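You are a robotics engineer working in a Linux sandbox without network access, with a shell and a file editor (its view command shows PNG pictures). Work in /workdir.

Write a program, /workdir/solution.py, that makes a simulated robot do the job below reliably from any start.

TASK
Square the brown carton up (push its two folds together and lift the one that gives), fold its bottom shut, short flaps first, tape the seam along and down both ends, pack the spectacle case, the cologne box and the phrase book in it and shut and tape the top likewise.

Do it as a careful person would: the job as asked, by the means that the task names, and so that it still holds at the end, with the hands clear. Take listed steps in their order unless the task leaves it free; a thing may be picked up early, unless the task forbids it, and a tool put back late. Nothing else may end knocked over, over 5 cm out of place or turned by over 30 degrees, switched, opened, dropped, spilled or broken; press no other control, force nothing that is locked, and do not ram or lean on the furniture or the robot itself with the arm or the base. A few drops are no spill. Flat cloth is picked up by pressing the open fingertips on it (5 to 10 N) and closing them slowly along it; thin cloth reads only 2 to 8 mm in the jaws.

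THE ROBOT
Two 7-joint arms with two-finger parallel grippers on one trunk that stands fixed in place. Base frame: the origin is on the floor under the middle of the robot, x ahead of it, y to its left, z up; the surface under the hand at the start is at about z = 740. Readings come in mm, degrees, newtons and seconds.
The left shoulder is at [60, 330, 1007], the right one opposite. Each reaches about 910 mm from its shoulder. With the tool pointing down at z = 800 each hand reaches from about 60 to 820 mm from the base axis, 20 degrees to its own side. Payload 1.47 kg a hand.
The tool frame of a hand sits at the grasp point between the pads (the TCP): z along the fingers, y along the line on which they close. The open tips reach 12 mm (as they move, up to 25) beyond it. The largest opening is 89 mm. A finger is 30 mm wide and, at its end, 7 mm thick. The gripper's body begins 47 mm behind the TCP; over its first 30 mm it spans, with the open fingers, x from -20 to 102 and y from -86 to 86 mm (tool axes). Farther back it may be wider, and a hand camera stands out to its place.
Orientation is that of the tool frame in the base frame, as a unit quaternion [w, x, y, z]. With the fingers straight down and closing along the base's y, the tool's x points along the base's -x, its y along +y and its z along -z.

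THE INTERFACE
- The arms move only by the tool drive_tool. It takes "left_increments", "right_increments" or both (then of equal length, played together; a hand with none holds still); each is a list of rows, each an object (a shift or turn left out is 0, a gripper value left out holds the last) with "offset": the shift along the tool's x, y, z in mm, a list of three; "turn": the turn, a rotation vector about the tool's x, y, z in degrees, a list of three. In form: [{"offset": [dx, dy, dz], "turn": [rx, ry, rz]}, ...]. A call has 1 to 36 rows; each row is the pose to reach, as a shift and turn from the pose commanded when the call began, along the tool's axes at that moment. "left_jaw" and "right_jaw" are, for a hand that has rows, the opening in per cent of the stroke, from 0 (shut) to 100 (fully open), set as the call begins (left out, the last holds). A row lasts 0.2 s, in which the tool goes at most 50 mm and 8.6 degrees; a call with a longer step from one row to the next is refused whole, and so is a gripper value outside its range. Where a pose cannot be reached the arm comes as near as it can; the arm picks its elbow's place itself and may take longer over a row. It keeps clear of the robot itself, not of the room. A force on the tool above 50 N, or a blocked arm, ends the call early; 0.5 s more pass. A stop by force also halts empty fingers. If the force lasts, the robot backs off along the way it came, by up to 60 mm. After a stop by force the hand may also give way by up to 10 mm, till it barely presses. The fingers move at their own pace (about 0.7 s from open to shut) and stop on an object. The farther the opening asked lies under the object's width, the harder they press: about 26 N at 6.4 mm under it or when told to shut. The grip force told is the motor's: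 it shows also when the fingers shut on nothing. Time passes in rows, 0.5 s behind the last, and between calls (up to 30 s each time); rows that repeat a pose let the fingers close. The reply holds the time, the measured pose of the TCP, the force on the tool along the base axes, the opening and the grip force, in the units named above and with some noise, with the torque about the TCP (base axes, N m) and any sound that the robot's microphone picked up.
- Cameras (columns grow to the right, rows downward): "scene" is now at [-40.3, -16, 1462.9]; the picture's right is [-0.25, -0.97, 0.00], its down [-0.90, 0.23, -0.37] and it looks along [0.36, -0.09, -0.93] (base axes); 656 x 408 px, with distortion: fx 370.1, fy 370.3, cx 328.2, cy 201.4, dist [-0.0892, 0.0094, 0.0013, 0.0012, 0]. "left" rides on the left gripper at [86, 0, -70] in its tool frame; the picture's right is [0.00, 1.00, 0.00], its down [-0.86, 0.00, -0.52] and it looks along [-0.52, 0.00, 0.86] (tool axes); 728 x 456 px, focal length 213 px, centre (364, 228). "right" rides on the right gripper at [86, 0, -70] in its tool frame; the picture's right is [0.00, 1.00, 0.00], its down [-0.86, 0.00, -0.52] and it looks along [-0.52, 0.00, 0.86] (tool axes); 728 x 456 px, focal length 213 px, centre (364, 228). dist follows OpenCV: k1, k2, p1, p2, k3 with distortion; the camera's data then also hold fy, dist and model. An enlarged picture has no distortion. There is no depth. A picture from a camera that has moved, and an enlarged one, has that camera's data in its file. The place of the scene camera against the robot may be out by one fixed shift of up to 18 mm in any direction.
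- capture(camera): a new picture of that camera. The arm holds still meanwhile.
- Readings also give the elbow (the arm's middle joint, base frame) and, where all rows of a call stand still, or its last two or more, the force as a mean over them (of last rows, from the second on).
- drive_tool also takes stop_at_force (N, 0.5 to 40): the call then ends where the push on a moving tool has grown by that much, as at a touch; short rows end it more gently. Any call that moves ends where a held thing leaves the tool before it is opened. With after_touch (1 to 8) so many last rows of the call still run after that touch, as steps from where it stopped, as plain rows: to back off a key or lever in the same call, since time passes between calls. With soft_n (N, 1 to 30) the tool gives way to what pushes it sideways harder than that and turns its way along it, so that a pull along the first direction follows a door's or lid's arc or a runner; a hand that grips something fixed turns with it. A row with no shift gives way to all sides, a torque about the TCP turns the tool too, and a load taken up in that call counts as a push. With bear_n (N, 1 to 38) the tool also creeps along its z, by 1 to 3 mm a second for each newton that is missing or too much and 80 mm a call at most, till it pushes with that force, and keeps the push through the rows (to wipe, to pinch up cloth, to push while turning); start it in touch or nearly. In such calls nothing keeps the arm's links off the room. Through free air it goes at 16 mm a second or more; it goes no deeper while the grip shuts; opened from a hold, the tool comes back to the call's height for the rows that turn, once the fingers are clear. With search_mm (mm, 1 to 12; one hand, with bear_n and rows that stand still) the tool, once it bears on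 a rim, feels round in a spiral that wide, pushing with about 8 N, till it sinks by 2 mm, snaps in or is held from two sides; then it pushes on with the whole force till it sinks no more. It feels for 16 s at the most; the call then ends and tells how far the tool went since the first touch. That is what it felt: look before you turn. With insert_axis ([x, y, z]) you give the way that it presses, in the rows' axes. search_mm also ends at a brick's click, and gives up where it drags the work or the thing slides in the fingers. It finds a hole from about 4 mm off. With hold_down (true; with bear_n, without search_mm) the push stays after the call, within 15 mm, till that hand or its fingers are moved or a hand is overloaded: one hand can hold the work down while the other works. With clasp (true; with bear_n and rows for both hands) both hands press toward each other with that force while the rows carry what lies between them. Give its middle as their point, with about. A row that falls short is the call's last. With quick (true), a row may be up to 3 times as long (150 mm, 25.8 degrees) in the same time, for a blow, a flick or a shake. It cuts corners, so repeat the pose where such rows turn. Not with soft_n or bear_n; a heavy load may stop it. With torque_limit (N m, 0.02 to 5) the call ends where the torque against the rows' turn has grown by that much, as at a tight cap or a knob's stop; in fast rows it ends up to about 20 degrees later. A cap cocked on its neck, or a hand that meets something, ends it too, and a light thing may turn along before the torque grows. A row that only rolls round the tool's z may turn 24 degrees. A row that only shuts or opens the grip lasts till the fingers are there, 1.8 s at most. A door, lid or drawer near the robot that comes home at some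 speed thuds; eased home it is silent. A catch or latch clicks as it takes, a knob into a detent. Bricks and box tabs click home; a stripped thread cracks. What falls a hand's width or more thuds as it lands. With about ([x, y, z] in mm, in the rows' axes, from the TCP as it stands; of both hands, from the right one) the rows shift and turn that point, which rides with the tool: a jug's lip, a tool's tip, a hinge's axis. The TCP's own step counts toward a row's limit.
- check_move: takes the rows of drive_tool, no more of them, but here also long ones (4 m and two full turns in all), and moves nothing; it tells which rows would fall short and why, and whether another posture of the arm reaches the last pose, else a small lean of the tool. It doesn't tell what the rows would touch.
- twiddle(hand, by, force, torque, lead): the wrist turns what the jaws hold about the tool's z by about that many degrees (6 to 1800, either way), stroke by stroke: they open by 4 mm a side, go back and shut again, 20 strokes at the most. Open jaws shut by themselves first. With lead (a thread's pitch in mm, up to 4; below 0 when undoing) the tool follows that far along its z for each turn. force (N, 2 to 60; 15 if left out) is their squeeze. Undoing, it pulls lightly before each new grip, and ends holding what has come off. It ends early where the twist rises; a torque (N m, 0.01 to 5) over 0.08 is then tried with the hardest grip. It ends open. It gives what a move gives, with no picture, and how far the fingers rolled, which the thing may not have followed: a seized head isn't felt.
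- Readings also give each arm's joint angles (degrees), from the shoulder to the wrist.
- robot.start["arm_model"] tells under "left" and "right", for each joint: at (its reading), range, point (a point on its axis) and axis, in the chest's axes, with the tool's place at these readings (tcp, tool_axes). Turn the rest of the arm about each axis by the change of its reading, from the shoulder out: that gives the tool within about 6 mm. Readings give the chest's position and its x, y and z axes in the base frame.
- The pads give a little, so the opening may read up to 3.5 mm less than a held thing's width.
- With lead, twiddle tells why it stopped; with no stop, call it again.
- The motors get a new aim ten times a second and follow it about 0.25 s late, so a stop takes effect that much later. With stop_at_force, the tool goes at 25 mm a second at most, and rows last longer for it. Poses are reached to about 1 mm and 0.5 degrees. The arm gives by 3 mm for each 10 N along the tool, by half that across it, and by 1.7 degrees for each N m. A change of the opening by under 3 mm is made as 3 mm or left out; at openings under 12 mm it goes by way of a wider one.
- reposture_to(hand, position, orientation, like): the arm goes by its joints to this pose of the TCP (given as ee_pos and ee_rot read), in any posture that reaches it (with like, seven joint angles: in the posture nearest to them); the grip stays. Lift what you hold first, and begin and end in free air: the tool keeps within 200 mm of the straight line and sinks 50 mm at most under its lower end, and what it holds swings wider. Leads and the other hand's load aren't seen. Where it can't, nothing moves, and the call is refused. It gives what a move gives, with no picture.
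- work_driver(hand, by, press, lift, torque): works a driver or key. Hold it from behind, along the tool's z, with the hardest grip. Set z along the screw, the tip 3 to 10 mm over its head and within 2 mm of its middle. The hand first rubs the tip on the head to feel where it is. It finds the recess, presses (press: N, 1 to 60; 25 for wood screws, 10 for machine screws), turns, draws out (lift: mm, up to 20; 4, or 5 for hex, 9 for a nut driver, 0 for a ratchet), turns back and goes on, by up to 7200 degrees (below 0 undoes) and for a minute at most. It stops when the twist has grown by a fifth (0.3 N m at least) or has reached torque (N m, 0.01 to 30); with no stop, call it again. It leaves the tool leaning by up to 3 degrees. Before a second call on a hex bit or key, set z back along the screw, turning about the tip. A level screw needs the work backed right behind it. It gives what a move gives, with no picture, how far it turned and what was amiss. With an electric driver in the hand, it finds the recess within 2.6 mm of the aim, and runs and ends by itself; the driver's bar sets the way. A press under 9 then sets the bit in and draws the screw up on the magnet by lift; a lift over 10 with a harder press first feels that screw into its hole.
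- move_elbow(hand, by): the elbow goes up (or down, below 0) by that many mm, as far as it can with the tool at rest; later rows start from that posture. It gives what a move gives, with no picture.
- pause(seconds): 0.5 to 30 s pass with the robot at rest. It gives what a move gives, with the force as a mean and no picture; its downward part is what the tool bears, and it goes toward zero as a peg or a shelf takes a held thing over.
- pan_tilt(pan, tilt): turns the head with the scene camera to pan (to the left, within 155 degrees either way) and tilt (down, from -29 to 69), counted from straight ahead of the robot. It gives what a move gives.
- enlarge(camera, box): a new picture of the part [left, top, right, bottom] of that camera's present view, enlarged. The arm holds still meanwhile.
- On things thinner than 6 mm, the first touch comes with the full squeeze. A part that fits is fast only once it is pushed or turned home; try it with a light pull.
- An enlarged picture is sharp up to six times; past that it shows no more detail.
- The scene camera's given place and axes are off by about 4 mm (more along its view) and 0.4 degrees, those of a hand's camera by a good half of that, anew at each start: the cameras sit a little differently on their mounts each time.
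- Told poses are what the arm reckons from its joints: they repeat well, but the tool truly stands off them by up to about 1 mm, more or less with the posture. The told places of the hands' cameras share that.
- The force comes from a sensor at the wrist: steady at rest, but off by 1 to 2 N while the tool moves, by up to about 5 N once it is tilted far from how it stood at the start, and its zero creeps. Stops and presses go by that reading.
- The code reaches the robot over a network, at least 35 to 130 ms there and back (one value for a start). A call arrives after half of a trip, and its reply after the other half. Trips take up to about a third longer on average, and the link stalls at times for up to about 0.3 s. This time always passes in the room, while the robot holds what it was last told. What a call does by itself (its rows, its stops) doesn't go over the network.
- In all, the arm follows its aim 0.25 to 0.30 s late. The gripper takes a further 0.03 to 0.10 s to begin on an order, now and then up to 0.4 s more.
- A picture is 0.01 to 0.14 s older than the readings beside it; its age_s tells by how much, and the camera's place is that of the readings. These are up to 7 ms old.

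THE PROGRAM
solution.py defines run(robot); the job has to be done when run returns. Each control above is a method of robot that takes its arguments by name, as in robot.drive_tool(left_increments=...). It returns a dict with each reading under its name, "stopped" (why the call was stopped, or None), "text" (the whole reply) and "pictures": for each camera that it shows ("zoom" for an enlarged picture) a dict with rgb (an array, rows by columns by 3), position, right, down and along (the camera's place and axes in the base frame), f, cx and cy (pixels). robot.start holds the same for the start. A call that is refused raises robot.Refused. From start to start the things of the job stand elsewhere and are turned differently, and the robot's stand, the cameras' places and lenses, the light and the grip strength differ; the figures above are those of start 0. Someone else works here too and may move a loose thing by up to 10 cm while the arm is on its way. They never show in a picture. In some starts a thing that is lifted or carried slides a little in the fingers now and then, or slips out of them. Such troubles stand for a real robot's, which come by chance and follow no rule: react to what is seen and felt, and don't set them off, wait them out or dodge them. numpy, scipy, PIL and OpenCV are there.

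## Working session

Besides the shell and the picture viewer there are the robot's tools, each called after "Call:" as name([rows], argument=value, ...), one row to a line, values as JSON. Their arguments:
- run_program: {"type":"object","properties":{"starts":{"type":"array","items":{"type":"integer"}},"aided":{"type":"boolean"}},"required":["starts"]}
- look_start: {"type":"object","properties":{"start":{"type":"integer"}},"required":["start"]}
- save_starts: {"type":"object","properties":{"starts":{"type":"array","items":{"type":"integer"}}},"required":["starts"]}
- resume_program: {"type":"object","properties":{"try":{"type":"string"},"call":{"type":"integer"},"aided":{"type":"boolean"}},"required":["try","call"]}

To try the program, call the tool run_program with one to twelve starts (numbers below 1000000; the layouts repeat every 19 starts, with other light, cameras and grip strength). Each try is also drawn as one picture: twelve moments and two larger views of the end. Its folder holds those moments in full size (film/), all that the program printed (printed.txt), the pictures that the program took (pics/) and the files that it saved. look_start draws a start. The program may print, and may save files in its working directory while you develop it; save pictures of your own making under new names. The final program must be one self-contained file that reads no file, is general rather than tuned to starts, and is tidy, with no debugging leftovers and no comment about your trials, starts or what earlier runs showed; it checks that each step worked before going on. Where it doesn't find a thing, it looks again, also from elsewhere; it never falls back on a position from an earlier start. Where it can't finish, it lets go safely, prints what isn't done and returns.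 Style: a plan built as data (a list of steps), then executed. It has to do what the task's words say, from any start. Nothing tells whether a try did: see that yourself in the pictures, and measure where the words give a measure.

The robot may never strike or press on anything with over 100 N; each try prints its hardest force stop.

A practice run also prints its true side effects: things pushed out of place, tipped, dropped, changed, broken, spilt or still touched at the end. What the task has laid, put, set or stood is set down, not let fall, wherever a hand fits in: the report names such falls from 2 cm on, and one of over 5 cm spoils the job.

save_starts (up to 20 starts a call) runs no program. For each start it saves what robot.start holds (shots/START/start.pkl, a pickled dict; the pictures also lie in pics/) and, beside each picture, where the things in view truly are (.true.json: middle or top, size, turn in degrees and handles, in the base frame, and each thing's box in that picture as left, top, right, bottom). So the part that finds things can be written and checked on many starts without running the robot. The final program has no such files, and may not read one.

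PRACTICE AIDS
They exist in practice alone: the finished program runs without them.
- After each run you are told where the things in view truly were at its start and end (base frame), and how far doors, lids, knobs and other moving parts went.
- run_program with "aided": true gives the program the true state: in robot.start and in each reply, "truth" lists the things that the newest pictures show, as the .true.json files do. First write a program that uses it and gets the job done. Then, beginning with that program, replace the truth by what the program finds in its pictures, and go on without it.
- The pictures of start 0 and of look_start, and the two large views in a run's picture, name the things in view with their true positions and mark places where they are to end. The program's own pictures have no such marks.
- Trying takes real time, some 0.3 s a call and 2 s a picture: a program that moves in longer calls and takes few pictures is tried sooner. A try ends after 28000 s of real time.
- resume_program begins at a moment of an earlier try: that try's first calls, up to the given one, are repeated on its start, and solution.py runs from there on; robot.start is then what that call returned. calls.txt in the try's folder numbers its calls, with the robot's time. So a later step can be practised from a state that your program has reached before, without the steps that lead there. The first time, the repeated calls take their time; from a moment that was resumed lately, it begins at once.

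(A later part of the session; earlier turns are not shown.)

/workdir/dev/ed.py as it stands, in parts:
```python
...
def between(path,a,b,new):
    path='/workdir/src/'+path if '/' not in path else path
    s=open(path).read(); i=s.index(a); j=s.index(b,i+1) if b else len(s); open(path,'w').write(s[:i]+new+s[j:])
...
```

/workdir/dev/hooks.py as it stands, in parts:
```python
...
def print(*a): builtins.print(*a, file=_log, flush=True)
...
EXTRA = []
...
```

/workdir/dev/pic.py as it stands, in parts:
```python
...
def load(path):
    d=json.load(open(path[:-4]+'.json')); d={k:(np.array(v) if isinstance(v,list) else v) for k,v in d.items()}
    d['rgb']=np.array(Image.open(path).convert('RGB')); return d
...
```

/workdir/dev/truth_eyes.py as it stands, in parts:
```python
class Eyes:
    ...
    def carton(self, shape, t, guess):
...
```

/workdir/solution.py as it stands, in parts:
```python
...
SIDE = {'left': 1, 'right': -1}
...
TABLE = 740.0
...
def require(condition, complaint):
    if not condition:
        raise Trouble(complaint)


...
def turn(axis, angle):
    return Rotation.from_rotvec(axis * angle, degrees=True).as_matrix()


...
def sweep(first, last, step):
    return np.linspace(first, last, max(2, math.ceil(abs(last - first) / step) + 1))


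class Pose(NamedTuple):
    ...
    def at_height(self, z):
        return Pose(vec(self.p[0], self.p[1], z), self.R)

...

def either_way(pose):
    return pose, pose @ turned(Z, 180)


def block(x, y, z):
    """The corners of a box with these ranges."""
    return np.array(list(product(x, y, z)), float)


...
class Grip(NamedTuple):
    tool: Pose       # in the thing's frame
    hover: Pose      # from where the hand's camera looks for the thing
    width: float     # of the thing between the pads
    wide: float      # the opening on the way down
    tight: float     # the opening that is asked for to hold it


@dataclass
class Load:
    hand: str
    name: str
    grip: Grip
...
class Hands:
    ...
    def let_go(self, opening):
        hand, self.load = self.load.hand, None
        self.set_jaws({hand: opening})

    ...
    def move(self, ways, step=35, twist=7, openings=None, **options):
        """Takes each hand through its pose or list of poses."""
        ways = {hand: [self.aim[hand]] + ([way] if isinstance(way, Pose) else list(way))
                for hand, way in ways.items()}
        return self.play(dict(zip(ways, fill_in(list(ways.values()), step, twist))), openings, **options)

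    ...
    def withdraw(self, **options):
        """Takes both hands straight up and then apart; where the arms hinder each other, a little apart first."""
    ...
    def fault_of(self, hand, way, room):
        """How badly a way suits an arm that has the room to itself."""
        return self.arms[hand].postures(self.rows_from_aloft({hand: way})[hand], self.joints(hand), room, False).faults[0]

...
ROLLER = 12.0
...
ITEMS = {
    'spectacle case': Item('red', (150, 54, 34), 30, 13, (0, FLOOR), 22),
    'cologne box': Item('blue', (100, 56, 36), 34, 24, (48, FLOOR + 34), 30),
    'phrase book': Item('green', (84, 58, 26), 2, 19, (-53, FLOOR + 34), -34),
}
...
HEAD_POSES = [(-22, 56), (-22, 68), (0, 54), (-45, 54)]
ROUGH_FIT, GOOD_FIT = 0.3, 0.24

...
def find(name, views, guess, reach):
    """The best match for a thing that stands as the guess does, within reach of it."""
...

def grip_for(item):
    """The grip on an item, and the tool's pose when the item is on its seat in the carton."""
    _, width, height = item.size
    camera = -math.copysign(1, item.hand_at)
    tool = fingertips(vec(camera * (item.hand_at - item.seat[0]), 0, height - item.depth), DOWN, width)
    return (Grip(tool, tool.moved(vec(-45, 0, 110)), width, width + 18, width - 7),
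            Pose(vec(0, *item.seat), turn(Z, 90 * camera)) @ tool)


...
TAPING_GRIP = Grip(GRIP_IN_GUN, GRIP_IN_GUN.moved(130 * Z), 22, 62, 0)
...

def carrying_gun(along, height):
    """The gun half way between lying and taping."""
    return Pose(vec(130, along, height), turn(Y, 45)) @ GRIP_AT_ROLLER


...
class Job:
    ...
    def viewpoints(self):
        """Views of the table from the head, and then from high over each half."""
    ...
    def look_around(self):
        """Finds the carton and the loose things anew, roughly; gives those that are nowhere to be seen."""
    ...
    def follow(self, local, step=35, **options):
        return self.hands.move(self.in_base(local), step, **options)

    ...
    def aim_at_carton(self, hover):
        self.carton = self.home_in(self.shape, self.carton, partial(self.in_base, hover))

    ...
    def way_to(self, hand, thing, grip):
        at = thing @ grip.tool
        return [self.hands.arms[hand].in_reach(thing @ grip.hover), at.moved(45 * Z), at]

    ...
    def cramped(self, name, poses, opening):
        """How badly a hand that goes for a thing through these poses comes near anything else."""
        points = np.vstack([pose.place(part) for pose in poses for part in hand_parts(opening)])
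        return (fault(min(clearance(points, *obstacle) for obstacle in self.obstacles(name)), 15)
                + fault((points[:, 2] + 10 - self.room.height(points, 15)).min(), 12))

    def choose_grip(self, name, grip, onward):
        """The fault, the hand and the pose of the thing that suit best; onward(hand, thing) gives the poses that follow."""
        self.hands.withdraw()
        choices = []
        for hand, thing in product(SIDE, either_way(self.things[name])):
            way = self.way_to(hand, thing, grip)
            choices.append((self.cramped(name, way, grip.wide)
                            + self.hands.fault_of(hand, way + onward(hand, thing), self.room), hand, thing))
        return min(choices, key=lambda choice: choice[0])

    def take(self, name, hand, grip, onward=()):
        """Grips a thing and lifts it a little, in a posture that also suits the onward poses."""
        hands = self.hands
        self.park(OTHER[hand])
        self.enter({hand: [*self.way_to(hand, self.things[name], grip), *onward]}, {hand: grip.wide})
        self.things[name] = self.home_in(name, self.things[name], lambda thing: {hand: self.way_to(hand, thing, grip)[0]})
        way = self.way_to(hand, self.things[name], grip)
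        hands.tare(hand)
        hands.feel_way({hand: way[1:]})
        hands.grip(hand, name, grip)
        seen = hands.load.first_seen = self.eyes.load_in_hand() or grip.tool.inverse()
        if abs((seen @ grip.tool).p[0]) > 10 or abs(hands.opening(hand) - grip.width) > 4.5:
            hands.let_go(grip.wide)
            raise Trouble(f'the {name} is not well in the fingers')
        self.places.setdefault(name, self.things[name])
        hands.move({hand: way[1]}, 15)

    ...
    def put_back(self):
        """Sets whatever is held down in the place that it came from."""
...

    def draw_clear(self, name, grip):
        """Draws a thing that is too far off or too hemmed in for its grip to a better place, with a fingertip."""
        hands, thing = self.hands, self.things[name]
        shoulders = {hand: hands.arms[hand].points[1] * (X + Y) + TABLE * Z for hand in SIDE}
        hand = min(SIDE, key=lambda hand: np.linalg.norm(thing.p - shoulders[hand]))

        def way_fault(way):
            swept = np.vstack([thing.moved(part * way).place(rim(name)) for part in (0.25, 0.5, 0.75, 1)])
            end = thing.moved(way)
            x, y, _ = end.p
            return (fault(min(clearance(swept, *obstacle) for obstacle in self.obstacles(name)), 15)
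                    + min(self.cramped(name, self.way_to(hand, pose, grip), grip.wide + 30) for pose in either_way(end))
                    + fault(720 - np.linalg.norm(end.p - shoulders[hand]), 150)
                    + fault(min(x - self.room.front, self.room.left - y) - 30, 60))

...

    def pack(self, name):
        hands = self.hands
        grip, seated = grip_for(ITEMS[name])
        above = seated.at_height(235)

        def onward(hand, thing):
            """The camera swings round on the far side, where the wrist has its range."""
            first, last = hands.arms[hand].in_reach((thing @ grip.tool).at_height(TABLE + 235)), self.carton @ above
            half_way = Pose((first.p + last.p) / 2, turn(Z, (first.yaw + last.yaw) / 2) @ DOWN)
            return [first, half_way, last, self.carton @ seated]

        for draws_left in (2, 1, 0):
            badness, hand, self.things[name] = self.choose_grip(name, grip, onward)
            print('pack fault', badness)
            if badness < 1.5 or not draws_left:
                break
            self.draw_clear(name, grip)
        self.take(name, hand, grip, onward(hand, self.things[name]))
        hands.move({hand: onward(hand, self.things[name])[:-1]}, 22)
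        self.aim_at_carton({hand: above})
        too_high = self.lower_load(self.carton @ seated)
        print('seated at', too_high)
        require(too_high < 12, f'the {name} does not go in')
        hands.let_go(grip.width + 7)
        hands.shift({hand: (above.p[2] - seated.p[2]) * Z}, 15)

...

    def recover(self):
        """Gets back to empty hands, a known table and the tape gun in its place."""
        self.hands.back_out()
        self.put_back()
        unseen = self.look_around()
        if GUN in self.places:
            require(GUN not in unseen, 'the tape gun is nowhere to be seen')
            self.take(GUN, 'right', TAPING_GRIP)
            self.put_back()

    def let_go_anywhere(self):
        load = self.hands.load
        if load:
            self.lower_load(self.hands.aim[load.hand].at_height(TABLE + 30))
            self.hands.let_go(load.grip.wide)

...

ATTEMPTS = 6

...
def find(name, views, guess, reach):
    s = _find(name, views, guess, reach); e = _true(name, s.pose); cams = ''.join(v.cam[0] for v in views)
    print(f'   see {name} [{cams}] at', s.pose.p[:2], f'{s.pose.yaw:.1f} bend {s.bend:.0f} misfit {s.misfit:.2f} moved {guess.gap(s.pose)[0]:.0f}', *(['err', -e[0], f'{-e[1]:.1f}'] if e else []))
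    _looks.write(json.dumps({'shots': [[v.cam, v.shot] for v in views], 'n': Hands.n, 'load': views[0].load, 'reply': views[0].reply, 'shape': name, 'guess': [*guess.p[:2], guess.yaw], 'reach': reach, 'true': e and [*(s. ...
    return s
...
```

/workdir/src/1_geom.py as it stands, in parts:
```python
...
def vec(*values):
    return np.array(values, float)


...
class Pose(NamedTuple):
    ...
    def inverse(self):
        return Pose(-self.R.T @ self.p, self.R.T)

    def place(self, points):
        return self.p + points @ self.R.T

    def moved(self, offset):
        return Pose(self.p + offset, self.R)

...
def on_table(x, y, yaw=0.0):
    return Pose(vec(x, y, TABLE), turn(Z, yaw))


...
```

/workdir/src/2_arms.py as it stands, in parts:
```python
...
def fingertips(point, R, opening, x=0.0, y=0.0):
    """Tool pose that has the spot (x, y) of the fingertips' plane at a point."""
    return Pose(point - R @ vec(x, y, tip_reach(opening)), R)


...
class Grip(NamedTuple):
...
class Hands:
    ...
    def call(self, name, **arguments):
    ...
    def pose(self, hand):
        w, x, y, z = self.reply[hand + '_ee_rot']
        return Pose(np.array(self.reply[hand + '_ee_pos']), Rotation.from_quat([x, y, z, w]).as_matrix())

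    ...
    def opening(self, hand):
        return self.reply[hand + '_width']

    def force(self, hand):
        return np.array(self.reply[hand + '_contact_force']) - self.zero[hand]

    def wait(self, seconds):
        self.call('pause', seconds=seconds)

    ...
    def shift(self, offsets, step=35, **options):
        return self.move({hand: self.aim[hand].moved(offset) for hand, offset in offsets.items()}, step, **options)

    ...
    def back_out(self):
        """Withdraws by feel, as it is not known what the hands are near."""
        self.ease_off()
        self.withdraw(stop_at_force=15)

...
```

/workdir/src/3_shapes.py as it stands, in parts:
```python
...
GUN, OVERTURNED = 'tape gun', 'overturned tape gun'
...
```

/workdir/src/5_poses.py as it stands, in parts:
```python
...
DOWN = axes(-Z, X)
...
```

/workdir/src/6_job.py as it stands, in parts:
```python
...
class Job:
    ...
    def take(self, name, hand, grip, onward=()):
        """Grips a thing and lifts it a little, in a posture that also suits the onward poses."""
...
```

View /tmp/s.png

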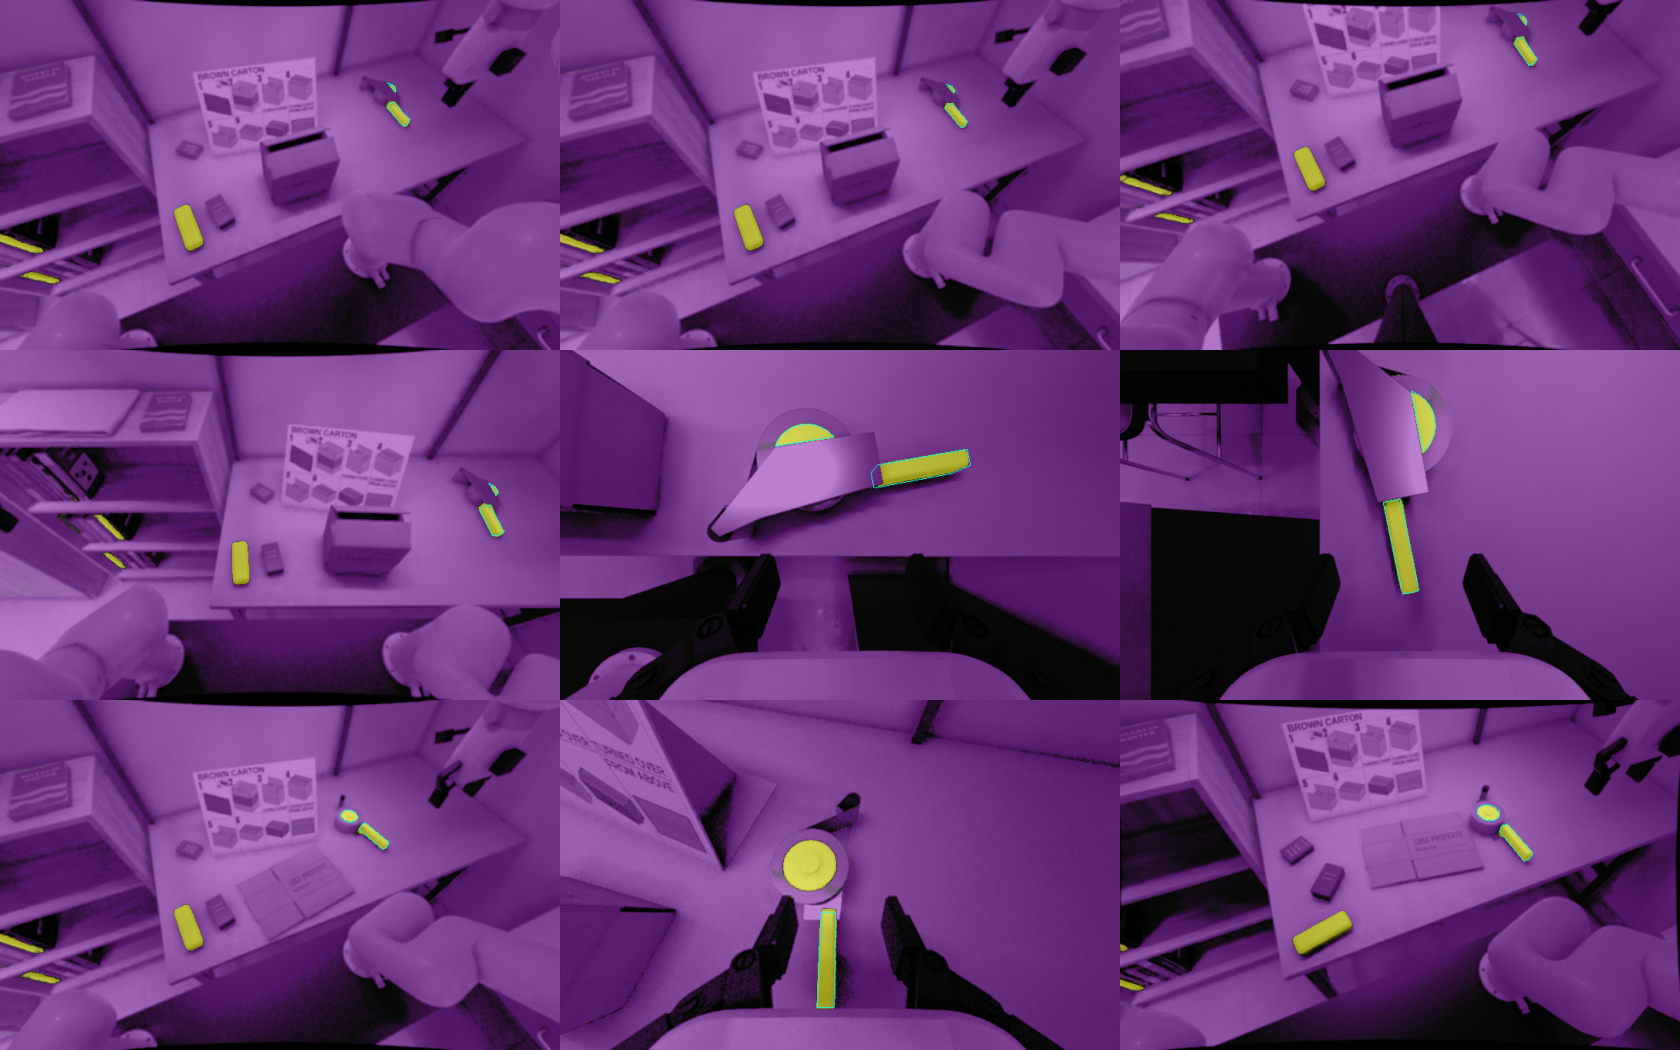

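```bash
cd /workdir; cat > dev/x_flip.py <<'E'
def gunpeek(job, tag):
    r = job.hands.call('capture', camera='scene'); t = [t for t in r.get('truth') or [] if 'gun' in t['name']]
    r = job.hands.call('capture', camera='right'); t += [t for t in r.get('truth') or [] if 'gun' in t['name']]
    h = job.hands
    print('   gun', tag, *([t[0]['centre'], t[0]['yaw'], t[0]['tilt'], 'in tool', h.pose('right').inverse().place(np.array(t[0]['centre']))] if t else []), 'F', h.force('right'), 'T', 10 * np.array(h.reply['right_torque']), 'w', h.opening('right'))
def exp(job):
    h = job.hands; job.hands.back_out()
    del job.things[GUN]; job.things[OVERTURNED] = on_table(754, -769, 0)
    tool = fingertips(vec(-272, -33.8, 3), DOWN, 20)
    grip = Grip(tool, tool.moved(vec(20, 0, 150)), 22, 50, 0)
    job.hands.call('pan_tilt', pan=-45, tilt=54)
    job.take(OVERTURNED, 'right', grip)
    gunpeek(job, 'lift 45')
    for i in range(3):
        h.shift({'right': vec(-20, 20, 80)}, 10); gunpeek(job, 'lift')
    h.wait(10); gunpeek(job, 'wait')
EXTRA.append(exp)
E
dev/build from=53:5 s=56 to=5 extra=dev/x_flip.py
```

```text
resume 053_start56 137
```

Call:
resume_program(try="053_start56", call=157, aided=true)

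```text
start 56: the program ran to its end; ended at 342 s after 32 calls; force stops 0; side effects: lost gun is still touched; picture: runs/055_start56/film.png
truly, at the start (base frame, mm): brown carton middle [339.0, -163.0, 742.0], turned -81.0 degrees; spectacle case middle [340.0, 138.0, 757.0], turned 8.0 degrees; brown carton inside top [297.0, -169.0, 813.0], turned -81.0 degrees; cologne box middle [351.0, 33.0, 758.0], turned -78.0 degrees; phrase book middle [655.0, 81.0, 753.0], turned 138.0 degrees; brown carton back top flap middle [443.0, -288.0, 751.0], turned to 0.0 degrees (shut 90.0, open 0.0); brown carton back wall middle [360.0, -301.0, 751.0], turned to 178.0 degrees (shut 90.0, open 0.0); brown carton front top flap middle [421.0, -150.0, 742.0], turned to 0.0 degrees (shut 90.0, open 0.0); brown carton left top flap middle [412.0, -116.0, 748.0], turned to 0.0 degrees (shut 90.0, open 0.0); brown carton left wall middle [333.0, -128.0, 748.0], turned to 2.0 degrees (shut 90.0, open 0.0); brown carton back bottom flap middle [277.0, -314.0, 751.0], turned to 0.0 degrees (shut 90.0, open 0.0); carton leaflet middle [650.0, -222.0, 873.0], turned -100.0 degrees; brown carton front bottom flap middle [256.0, -176.0, 742.0], turned to 0.0 degrees (shut 90.0, open 0.0); brown carton left bottom flap middle [254.0, -140.0, 748.0], turned to 0.0 degrees (shut 90.0, open 0.0)
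truly, at the end (base frame, mm): brown carton middle [303.0, -246.0, 859.0], turned -92.0 degrees; spectacle case middle [340.0, 138.0, 757.0], turned 8.0 degrees; brown carton inside top [375.0, -249.0, 901.0], turned -92.0 degrees; cologne box middle [351.0, 33.0, 758.0], turned -78.0 degrees; phrase book middle [655.0, 81.0, 753.0], turned 138.0 degrees; red tape gun middle [376.0, -693.0, 909.0], turned 87.0 degrees; brown carton right bottom flap middle [373.0, -323.0, 901.0], turned to 93.5 degrees (shut 90.0, open 0.0)
truly, parts that move: brown carton back top flap turns from 90 (shut) to 0 (open) degrees: 0 at the start, 0 to 3.2 on the way, 2 at the end; brown carton back wall turns from 90 (shut) to 0 (open) degrees: 178 at the start, 53.4 to 178 on the way, 92.8 at the end; brown carton front top flap turns from 90 (shut) to 0 (open) degrees: 0 at the start, -0.7 to 0.5 on the way, -0.3 at the end; brown carton left top flap turns from 90 (shut) to 0 (open) degrees: 0 at the start, 0 to 0 on the way, 0 at the end; brown carton left wall turns from 90 (shut) to 0 (open) degrees: 2 at the start, 2 to 126.6 on the way, 87.2 at the end; brown carton back bottom flap turns from 90 (shut) to 0 (open) degrees: 0 at the start, 0 to 90.4 on the way, 53.3 at the end; brown carton front bottom flap turns from 90 (shut) to 0 (open) degrees: 0 at the start, 0 to 89.6 on the way, 52.7 at the end; brown carton left bottom flap turns from 90 (shut) to 0 (open) degrees: 0 at the start, 0 to 163.4 on the way, 97.2 at the end
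```

```bash
cd /workdir; cut -c1-200 runs/055_start56/log.txt; python3 dev/pic.py 55 4 420
```

```text
== 98 extra call 137 t 295
   139 r q [-38  18 -11  67   3  94 -49] fault 0.11
   see overturned tape gun [r] at [ 451.2 -998.8] -92.2 bend 0 misfit 0.04 moved 380
   see overturned tape gun [r] at [ 409.9 -529.9] 85.0 bend 14 misfit 0.04 moved 471
   see overturned tape gun [r] at [ 404.7 -530.2] 85.4 bend -0 misfit 0.03 moved 5
   inhand overturned tape gun [ 4.7 -0.7 -0.7] 3.4 misfit 0.03
   gun lift 45 [443.0, -673.0, 785.0] 85.0 172 in tool [132.9  16.9  26.3] F [ 0.   0.3 -2.9] T [-2.3  1.8 -0.1] w 22.0
   gun lift [423.0, -661.0, 825.0] 86.0 155 in tool [124.6  17.3  68.7] F [-0.5  0.3 -3.1] T [-3.2  1.3  0. ] w 22.0
   gun lift [400.0, -665.0, 864.0] 86.0 134 in tool [100.2  15.7 109.4] F [-0.2 -0.1 -2.9] T [-2.5  1.4  0. ] w 22.0
   gun lift [376.0, -693.0, 910.0] 87.0 108 in tool [ 52.   15.9 143.1] F [-0.4 -0.1 -4.1] T [-1.9  0.8 -0.1] w 22.0
   gun wait [376.0, -693.0, 909.0] 87.0 108 in tool [ 51.9  15.8 143.8] F [-0.3  0.  -4.2] T [-2.   0.9  0. ] w 22.0
   peek  wall ? ? B ? 93 ? ? T ? ? ? ? [303, -246, 859] -92 90
16 ['197_right', '199_right', '202_right', '207_right', '209_scene', '210_right', '212_scene', '213_right', '215_scene', '216_right', '218_scene', '219_right', '221_scene', '222_right', '223_right', '224_scene']
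```

View /tmp/s.png

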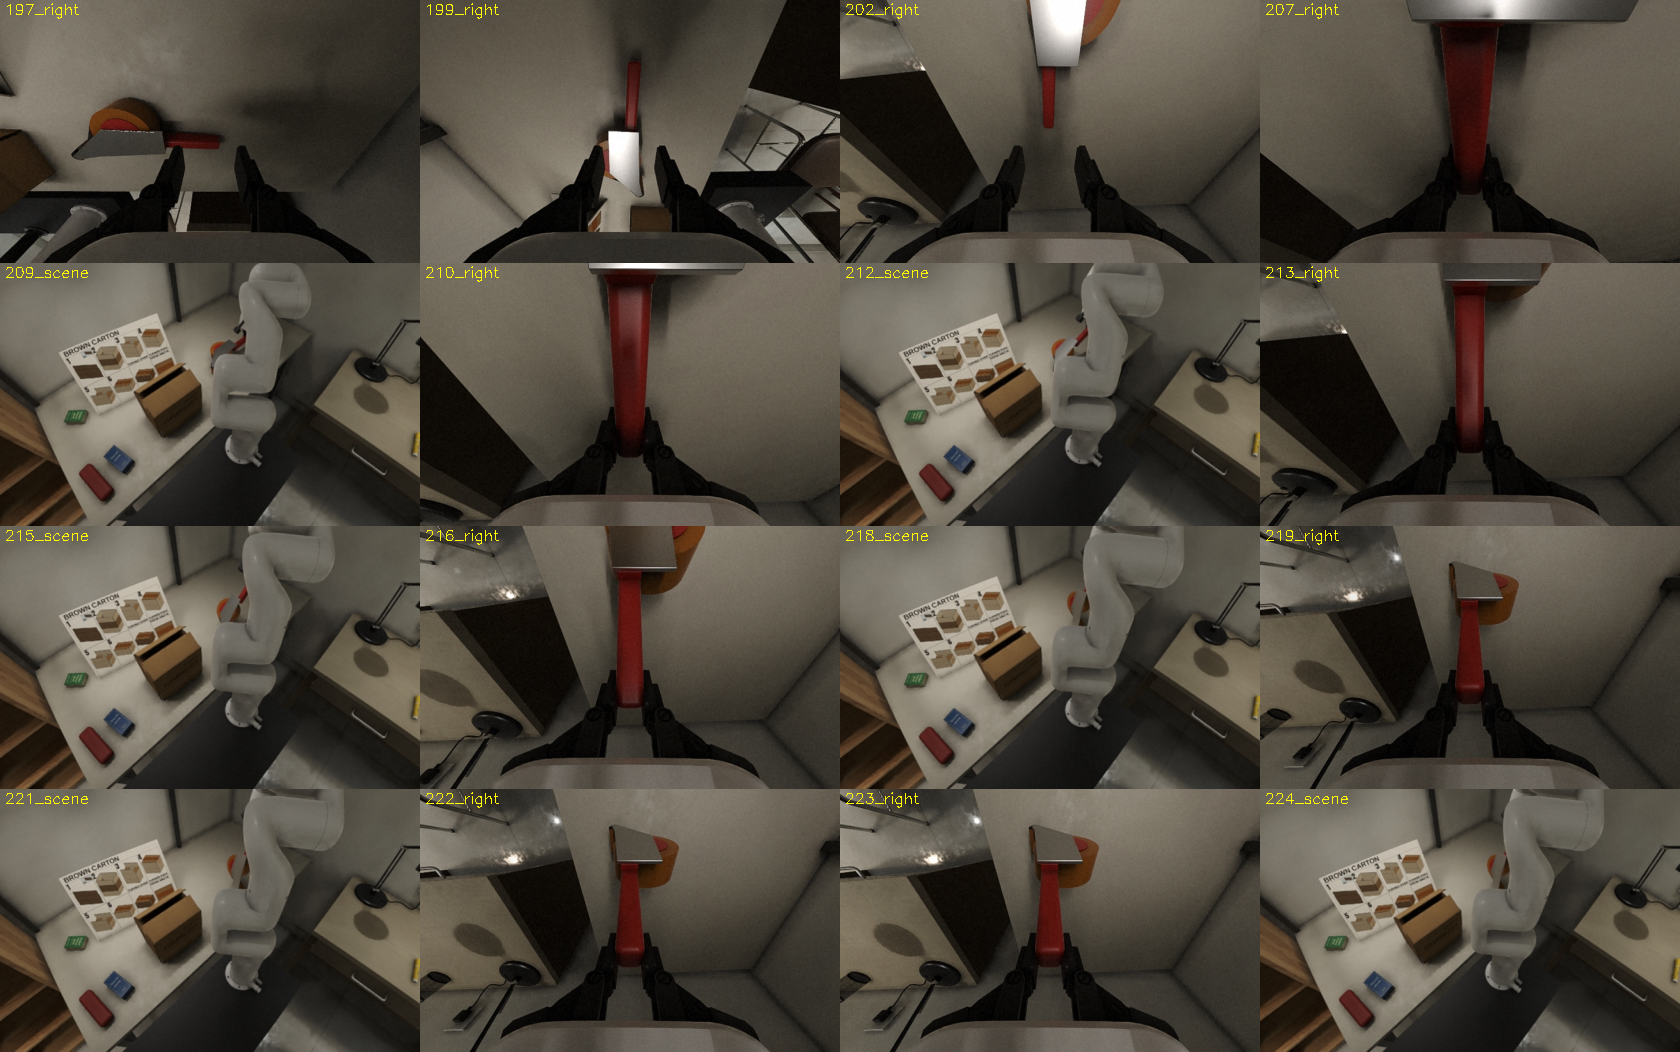

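```bash
cd /workdir
dev/do <<'E'
sub(A, '''    tight: float     # the opening that is asked for to hold it
''', '''    tight: float     # the opening that is asked for to hold it

    def either_way(self, centre=np.zeros(3)):
        """This grip, and the same with the camera on the other side."""
        half_turn = Pose(2 * centre * (X + Y), turn(Z, 180))
        return self, self._replace(tool=half_turn @ self.tool, hover=half_turn @ self.hover)
''')
between(G, "def either_way(pose):", "def block(", "")
sub(P, '''def carrying_gun(''', '''def tail_grips(name):
    """Grips on the handle's very end, about which the gun swings down when it is lifted."""
    tail = vec(-272, 33.8 if name == GUN else -33.8, 3)
    tool = fingertips(tail, DOWN, 20)
    return Grip(tool, tool.moved(150 * Z), 22, 50, 0).either_way(tail)


def laying_out(slope, upright):
    """Holding the tail of the gun, which stands aslant on its nose; upright is the tool's orientation once it lies."""
    tail = Pose(ROLLER * X, turn(Y, slope)).place(vec(-284, 33.8, 38))
    return Pose(tail, turn(Y, -min(60, 1.2 * slope)) @ upright)


def by_the_far_side(first, last):
    """A way between two upright tool poses on which the camera swings round where the wrist has its range."""
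    return [first, Pose((first.p + last.p) / 2, turn(Z, (first.yaw + last.yaw) / 2) @ DOWN), last]


def carrying_gun(''')
between(J, "    def choose_grip(", "    def take(", '''    def choose_grip(self, name, grips, onward):
        """The fault, the hand and the grip that suit best; onward(hand, grip) gives the poses that follow."""
        self.hands.withdraw()
        choices = []
        for hand, grip in product(SIDE, grips):
            way = self.way_to(hand, self.things[name], grip)
            choices.append((self.cramped(name, way, grip.wide)
                            + self.hands.fault_of(hand, way + onward(hand, grip), self.room), hand, grip))
        return min(choices, key=lambda choice: choice[0])

''')
sub(J, "    def draw_clear(self, name, grip):", "    def draw_clear(self, name, grips):")
sub(J, "min(self.cramped(name, self.way_to(hand, pose, grip), grip.wide + 30) for pose in either_way(end))", "min(self.cramped(name, self.way_to(hand, end, grip), grip.wide + 30) for grip in grips)")
between(J, "    def pack(self, name):", "        self.aim_at_carton({hand: above})", '''    def pack(self, name):
        hands = self.hands
        grips, seated = grips_for(ITEMS[name])
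        above = seated.at_height(235)

        def onward(hand, grip):
            lifted = hands.arms[hand].in_reach((self.things[name] @ grip.tool).at_height(TABLE + 235))
            return [*by_the_far_side(lifted, self.carton @ above), self.carton @ seated]

        for draws_left in (2, 1, 0):
            badness, hand, grip = self.choose_grip(name, grips, onward)
            print('pack fault', badness)
            if badness < 1.5 or not draws_left:
                break
            self.draw_clear(name, grips)
        self.take(name, hand, grip, onward(hand, grip))
        hands.move({hand: onward(hand, grip)[:-1]}, 22)
''')
sub(P, '''def grip_for(item):
    """The grip on an item,''', '''def grips_for(item):
    """The grips on an item,''')
sub(P, "width + 18, width - 7),", "width + 18, width - 7).either_way(),")
between(J, "    def recover(self):", "    def let_go_anywhere(", '''    def lay_out(self, name):
        """Lifts the tape gun by its tail till it hangs, and lays it out in its place, right side up."""
        hands, place = self.hands, self.places[GUN]

        def onward(hand, grip):
            upright = turn(Z, 0 if name == GUN else 180) @ grip.tool.R
            down = [place @ laying_out(slope, upright) for slope in sweep(78, 0, 6)]
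            tail, in_reach = self.things[name] @ grip.tool, hands.arms[hand].in_reach
            height = TABLE + (340 if tail.p[1] < self.carton.p[1] - 220 else 520)
            over = Pose(down[0].p, place.R @ upright)
            return [*by_the_far_side(*(in_reach(pose.at_height(height)) for pose in (tail, over))), down[0].moved(30 * Z), *down]

        _, hand, grip = self.choose_grip(name, tail_grips(name), onward)
        self.take(name, hand, grip, onward(hand, grip))
        way = onward(hand, grip)
        hands.move({hand: way[:4]}, 20, 5)
        peek(self, 'hangs')
        hands.move({hand: way[4]}, 2, stop_at_force=3)
        peek(self, 'touch')
        hands.move({hand: way[5:]}, 10)
        peek(self, 'lies')
        hands.let_go(grip.wide)
        hands.shift({hand: 60 * Z}, 15)
        del self.things[name]
        self.things[GUN] = place

    def retrieve_gun(self):
        """Finds the tape gun after it has slipped out, whichever way up, and puts it back."""
        sightings = ((name, find(name, [view], self.places[GUN], 800)) for view in self.viewpoints() for name in (GUN, OVERTURNED))
        name, sighting = next((pair for pair in sightings if pair[1].misfit < CLOSE_FIT), (None, None))
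        require(name, 'the tape gun is nowhere to be seen')
        self.things = {other: pose for other, pose in self.things.items() if other in ITEMS} | {name: sighting.pose}
        way = self.way_to('right', sighting.pose, TAPING_GRIP)
        if name == OVERTURNED or self.cramped(name, way, TAPING_GRIP.wide) + self.hands.fault_of('right', way, self.room) > 1.5:
            self.lay_out(name)
        self.take(GUN, 'right', TAPING_GRIP)
        self.put_back()

    def recover(self):
        """Gets back to empty hands, the tape gun in its place and a known table."""
        self.hands.back_out()
        self.put_back()
        if GUN in self.places:
            self.retrieve_gun()
        self.look_around()

''')
sub(E, "ROUGH_FIT, GOOD_FIT = 0.3, 0.24", "ROUGH_FIT, GOOD_FIT, CLOSE_FIT = 0.3, 0.24, 0.14")
E
cat > dev/x_flip.py <<'E'
def gunpeek(job, tag):
    r = job.hands.call('capture', camera='scene'); t = [t for t in r.get('truth') or [] if 'gun' in t['name']]
    r = job.hands.call('capture', camera='right'); t += [t for t in r.get('truth') or [] if 'gun' in t['name']]
    h = job.hands
    print('   gun', tag, *([t[0]['centre'], t[0]['yaw'], t[0]['tilt'], 'in tool', h.pose('right').inverse().place(np.array(t[0]['centre']))] if t else []), 'F', h.force('right'), 'w', h.opening('right'), h.pose('right').p)
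peek = lambda job, tag='': gunpeek(job, tag)
def exp(job):
    job.places[GUN] = job.things[GUN]; job.shape = 'bottom folded'; print('home', job.places[GUN].p, job.places[GUN].yaw)
    job.recover()
EXTRA.append(exp)
E
python3 --version; dev/build from=53:5 s=56 to=5 extra=dev/x_flip.py; sed -i 's/^ATTEMPTS = 6/ATTEMPTS = 1/' solution.py
```

```text
Python 3.13.15
resume 053_start56 137
```

Call:
resume_program(try="053_start56", call=157, aided=true)

```text
start 56: the program ran to its end; ended at 339 s after 26 calls; force stops 0; side effects: none; picture: runs/056_start56/film.png
truly, at the start (base frame, mm): brown carton middle [339.0, -163.0, 742.0], turned -81.0 degrees; spectacle case middle [340.0, 138.0, 757.0], turned 8.0 degrees; brown carton inside top [297.0, -169.0, 813.0], turned -81.0 degrees; cologne box middle [351.0, 33.0, 758.0], turned -78.0 degrees; phrase book middle [655.0, 81.0, 753.0], turned 138.0 degrees; brown carton back top flap middle [443.0, -288.0, 751.0], turned to 0.0 degrees (shut 90.0, open 0.0); brown carton back wall middle [360.0, -301.0, 751.0], turned to 178.0 degrees (shut 90.0, open 0.0); brown carton front top flap middle [421.0, -150.0, 742.0], turned to 0.0 degrees (shut 90.0, open 0.0); brown carton left top flap middle [412.0, -116.0, 748.0], turned to 0.0 degrees (shut 90.0, open 0.0); brown carton left wall middle [333.0, -128.0, 748.0], turned to 2.0 degrees (shut 90.0, open 0.0); brown carton back bottom flap middle [277.0, -314.0, 751.0], turned to 0.0 degrees (shut 90.0, open 0.0); carton leaflet middle [650.0, -222.0, 873.0], turned -100.0 degrees; brown carton front bottom flap middle [256.0, -176.0, 742.0], turned to 0.0 degrees (shut 90.0, open 0.0); brown carton left bottom flap middle [254.0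, -140.0, 748.0], turned to 0.0 degrees (shut 90.0, open 0.0)
truly, at the end (base frame, mm): brown carton middle [303.0, -246.0, 859.0], turned -92.0 degrees; spectacle case middle [340.0, 138.0, 757.0], turned 8.0 degrees; brown carton inside top [375.0, -249.0, 901.0], turned -92.0 degrees; cologne box middle [351.0, 33.0, 758.0], turned -78.0 degrees; phrase book middle [655.0, 81.0, 753.0], turned 138.0 degrees; brown carton right bottom flap middle [373.0, -323.0, 901.0], turned to 93.5 degrees (shut 90.0, open 0.0); brown carton right wall middle [370.0, -359.0, 859.0], turned to 87.2 degrees (shut 90.0, open 0.0); brown carton front bottom flap middle [332.0, -247.0, 929.0], turned to 52.7 degrees (shut 90.0, open 0.0); brown carton back bottom flap middle [418.0, -257.0, 928.0], turned to 53.3 degrees (shut 90.0, open 0.0); brown carton right top flap middle [370.0, -359.0, 779.0], turned to 0.2 degrees (shut 90.0, open 0.0); red tape gun middle [437.0, -676.0, 767.0], turned 84.0 degrees; brown carton back wall middle [446.0, -258.0, 859.0], turned to 92.8 degrees (shut 90.0, open 0.0)
truly, parts that move: brown carton back top flap turns from 90 (shut) to 0 (open) degrees: 0 at the start, 0 to 0 on the way, 0 at the end; brown carton back wall turns from 90 (shut) to 0 (open) degrees: 178 at the start, 92.8 to 178 on the way, 92.8 at the end; brown carton front top flap turns from 90 (shut) to 0 (open) degrees: 0 at the start, 0 to 0 on the way, 0 at the end; brown carton left top flap turns from 90 (shut) to 0 (open) degrees: 0 at the start, 0 to 0 on the way, 0 at the end; brown carton left wall turns from 90 (shut) to 0 (open) degrees: 2 at the start, 2 to 2 on the way, 2 at the end; brown carton back bottom flap turns from 90 (shut) to 0 (open) degrees: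 0 at the start, 0 to 53.3 on the way, 53.3 at the end; brown carton front bottom flap turns from 90 (shut) to 0 (open) degrees: 0 at the start, 0 to 52.7 on the way, 52.7 at the end; brown carton left bottom flap turns from 90 (shut) to 0 (open) degrees: 0 at the start, 0 to 0 on the way, 0 at the end
```

```bash
cd /workdir; cut -c1-220 runs/056_start56/log.txt
```

```text
== 98 extra call 137 t 295
home [ 678.6 -611.3  740. ] 12.163849173502697
   138 r q [-32 -39 -11 123  -7  95 -41] fault 0.08
   see tape gun [s] at [188.7 188.9] 176.8 bend 13 misfit 0.34 moved 938 err [-121.8  803. ] 1.8
   see overturned tape gun [s] at [ 410.2 -547.4] 87.8 bend -0 misfit 0.04 moved 276 err [  35.7 -295.4] 89.8
   144 r q [-42  18 -13  67   3  95  37] fault 0.14
   see overturned tape gun [r] at [ 409.1 -528.2] 84.9 bend -0 misfit 0.05 moved 19
   see overturned tape gun [r] at [ 408.8 -527.5] 85.1 bend -0 misfit 0.04 moved 1
   inhand overturned tape gun [13.4  0.  -3.9] -21.9 misfit 0.09
   at ['recover:1541', 'retrieve_gun:1532', 'lay_out:1511', 'take:1330'] call 156
Could not extra: the overturned tape gun is not well in the fingers.
   gun  [445.0, -674.0, 767.0] 85.0 176 in tool [-129.2  -14.3    1.4] F [-0.1  0.3  0.2] w 49.7 [ 419.3 -801.4  768.2]
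   160 r q [-42 -38  -5 123  -3  95 -46] fault 0.11
Not done: extra.
```

```bash
cd /workdir; dev/do <<'E'
sub(A, '''    tight: float     # the opening that is asked for to hold it
''', '''    tight: float     # the opening that is asked for to hold it
    firm: bool = True    # whether the thing keeps its pose between the pads
''')
sub(P, "tool.moved(150 * Z), 22, 50, 0)", "tool.moved(150 * Z), 22, 50, 0, firm=False)")
sub(E, '''        load = self.hands.load
        tool = self.hands.pose(load.hand)
''', '''        load = self.hands.load
        if not load.grip.firm:
            return None
        tool = self.hands.pose(load.hand)
''')
E
dev/build from=53:5 s=56 to=5 extra=dev/x_flip.py; sed -i 's/^ATTEMPTS = 6/ATTEMPTS = 1/' solution.py
```

```text
resume 053_start56 137
```

Call:
resume_program(try="053_start56", call=157, aided=true)

```text
start 56: the program ran to its end; ended at 394 s after 63 calls; force stops 0; side effects: none; picture: runs/057_start56/film.png
truly, at the start (base frame, mm): brown carton middle [339.0, -163.0, 742.0], turned -81.0 degrees; spectacle case middle [340.0, 138.0, 757.0], turned 8.0 degrees; brown carton inside top [297.0, -169.0, 813.0], turned -81.0 degrees; cologne box middle [351.0, 33.0, 758.0], turned -78.0 degrees; phrase book middle [655.0, 81.0, 753.0], turned 138.0 degrees; brown carton back top flap middle [443.0, -288.0, 751.0], turned to 0.0 degrees (shut 90.0, open 0.0); brown carton back wall middle [360.0, -301.0, 751.0], turned to 178.0 degrees (shut 90.0, open 0.0); brown carton front top flap middle [421.0, -150.0, 742.0], turned to 0.0 degrees (shut 90.0, open 0.0); brown carton left top flap middle [412.0, -116.0, 748.0], turned to 0.0 degrees (shut 90.0, open 0.0); brown carton left wall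 middle [333.0, -128.0, 748.0], turned to 2.0 degrees (shut 90.0, open 0.0); brown carton back bottom flap middle [277.0, -314.0, 751.0], turned to 0.0 degrees (shut 90.0, open 0.0); carton leaflet middle [650.0, -222.0, 873.0], turned -100.0 degrees; brown carton front bottom flap middle [256.0, -176.0, 742.0], turned to 0.0 degrees (shut 90.0, open 0.0); brown carton left bottom flap middle [254.0, -140.0, 748.0], turned to 0.0 degrees (shut 90.0, open 0.0)
truly, at the end (base frame, mm): brown carton middle [303.0, -246.0, 859.0], turned -92.0 degrees; spectacle case middle [340.0, 138.0, 757.0], turned 8.0 degrees; brown carton inside top [375.0, -249.0, 901.0], turned -92.0 degrees; cologne box middle [351.0, 33.0, 758.0], turned -78.0 degrees; phrase book middle [655.0, 81.0, 753.0], turned 138.0 degrees; brown carton right bottom flap middle [373.0, -323.0, 901.0], turned to 93.5 degrees (shut 90.0, open 0.0); brown carton right wall middle [370.0, -359.0, 859.0], turned to 87.2 degrees (shut 90.0, open 0.0); brown carton front bottom flap middle [332.0, -247.0, 929.0], turned to 52.7 degrees (shut 90.0, open 0.0); brown carton back bottom flap middle [418.0, -257.0, 928.0], turned to 53.3 degrees (shut 90.0, open 0.0); brown carton right top flap middle [370.0, -359.0, 779.0], turned to 0.2 degrees (shut 90.0, open 0.0); brown carton back wall middle [446.0, -258.0, 859.0], turned to 92.8 degrees (shut 90.0, open 0.0)
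truly, parts that move: brown carton back top flap turns from 90 (shut) to 0 (open) degrees: 0 at the start, 0 to 2 on the way, 2 at the end; brown carton back wall turns from 90 (shut) to 0 (open) degrees: 178 at the start, 92.8 to 178 on the way, 92.8 at the end; brown carton front top flap turns from 90 (shut) to 0 (open) degrees: 0 at the start, -0.3 to 0 on the way, -0.3 at the end; brown carton left top flap turns from 90 (shut) to 0 (open) degrees: 0 at the start, 0 to 0 on the way, 0 at the end; brown carton left wall turns from 90 (shut) to 0 (open) degrees: 2 at the start, 2 to 2 on the way, 2 at the end; brown carton back bottom flap turns from 90 (shut) to 0 (open) degrees: 0 at the start, 0 to 53.3 on the way, 53.3 at the end; brown carton front bottom flap turns from 90 (shut) to 0 (open) degrees: 0 at the start, 0 to 52.7 on the way, 52.7 at the end; brown carton left bottom flap turns from 90 (shut) to 0 (open) degrees: 0 at the start, 0 to 0 on the way, 0 at the end
```

```bash
cd /workdir; cut -c1-220 runs/057_start56/log.txt
```

```text
== 98 extra call 137 t 295
home [ 678.6 -611.3  740. ] 12.163849173502697
   138 r q [-32 -39 -11 123  -7  95 -41] fault 0.08
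   see tape gun [s] at [188.7 188.9] 176.8 bend 13 misfit 0.34 moved 938 err [-121.8  803. ] 1.8
   see overturned tape gun [s] at [ 410.2 -547.4] 87.8 bend 0 misfit 0.04 moved 276 err [  35.7 -295.4] 89.8
   144 r q [-43  17 -12  67   4  94  37] fault 0.14
   see overturned tape gun [r] at [ 407.4 -528.3] 85.3 bend 0 misfit 0.05 moved 19
   see overturned tape gun [r] at [ 406.8 -528. ] 85.0 bend 1 misfit 0.05 moved 1
   gun hangs [724.0, -550.0, 922.0] 12.0 63 in tool [-82.3 -15.6 125.1] F [ 2.  -0.9 -3.9] w 22.0 [ 661.7 -579.7 1055.8]
   gun touch [724.0, -550.0, 892.0] 12.0 63 in tool [-82.  -15.4 125.4] F [ 2.  -0.6 -3.8] w 22.0 [ 661.6 -579.2 1025.9]
   gun lies [531.0, -593.0, 773.0] 12.0 6 in tool [128.8 -15.8  15.5] F [-3.1  4.1 18.7] w 22.0 [ 408.5 -635.8  788.6]
   170 r q [-45 -12  -3 116  45  59 -79] fault 0.60
   see tape gun [r] at [ 678.1 -607.3] 13.0 bend -9 misfit 0.02 moved 4 err [-0.1  2.6] 0.0
   inhand tape gun [ 1.7 -1.3 -2.5] 0.2 misfit 0.03 true centre [ 37.2 -15.5  40.7]
   182 r q [-44 -11  -5 104  41  68 -71] fault 0.53
   inhand tape gun [ 0.5 -1.8  0.8] -5.4 misfit 0.03 true centre [ 31.5 -16.7  47.1]
put back at -0.40357195892022446
   193 r q [-42 -38  -5 123  -3  95 -46] fault 0.08
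   see bottom folded [s] at [ 385.8 -261.8] -0.5 bend 7 misfit 0.05 moved 16 err [11.3 -9.8] 1.5
   see spectacle case [s] at [346.2 135.5] 8.7 bend 14 misfit 0.03 moved 3 err [ 6.2 -2.5] 0.7
   see cologne box [s] at [360.3  30.4] 12.9 bend 0 misfit 0.02 moved 0 err [ 9.3 -2.6] 0.9
   see phrase book [s] at [662.   79.1] 46.5 bend -0 misfit 0.02 moved 0 err [ 7.  -1.9] -1.5
   see tape gun [s] at [ 694.  -623.9] 12.5 bend 1 misfit 0.02 moved 20
   gun  F [-2.   0.7 -0.5] w 61.6 [ 230.  -539.9 1130.2]
```

```bash
cd /workdir; dev/do <<'E'
sub(P, '''place(vec(-284, 33.8, 38))
    return Pose(tail, turn(Y, -min(60, 1.2 * slope)) @ upright)''', '''place(vec(-284, 33.8, 24))
    return fingertips(tail, turn(Y, -min(60, 1.2 * slope)) @ upright, 20)''')
E
dev/build quiet; cp -r src /tmp/src_bak_057
```

```text
(no output)
```

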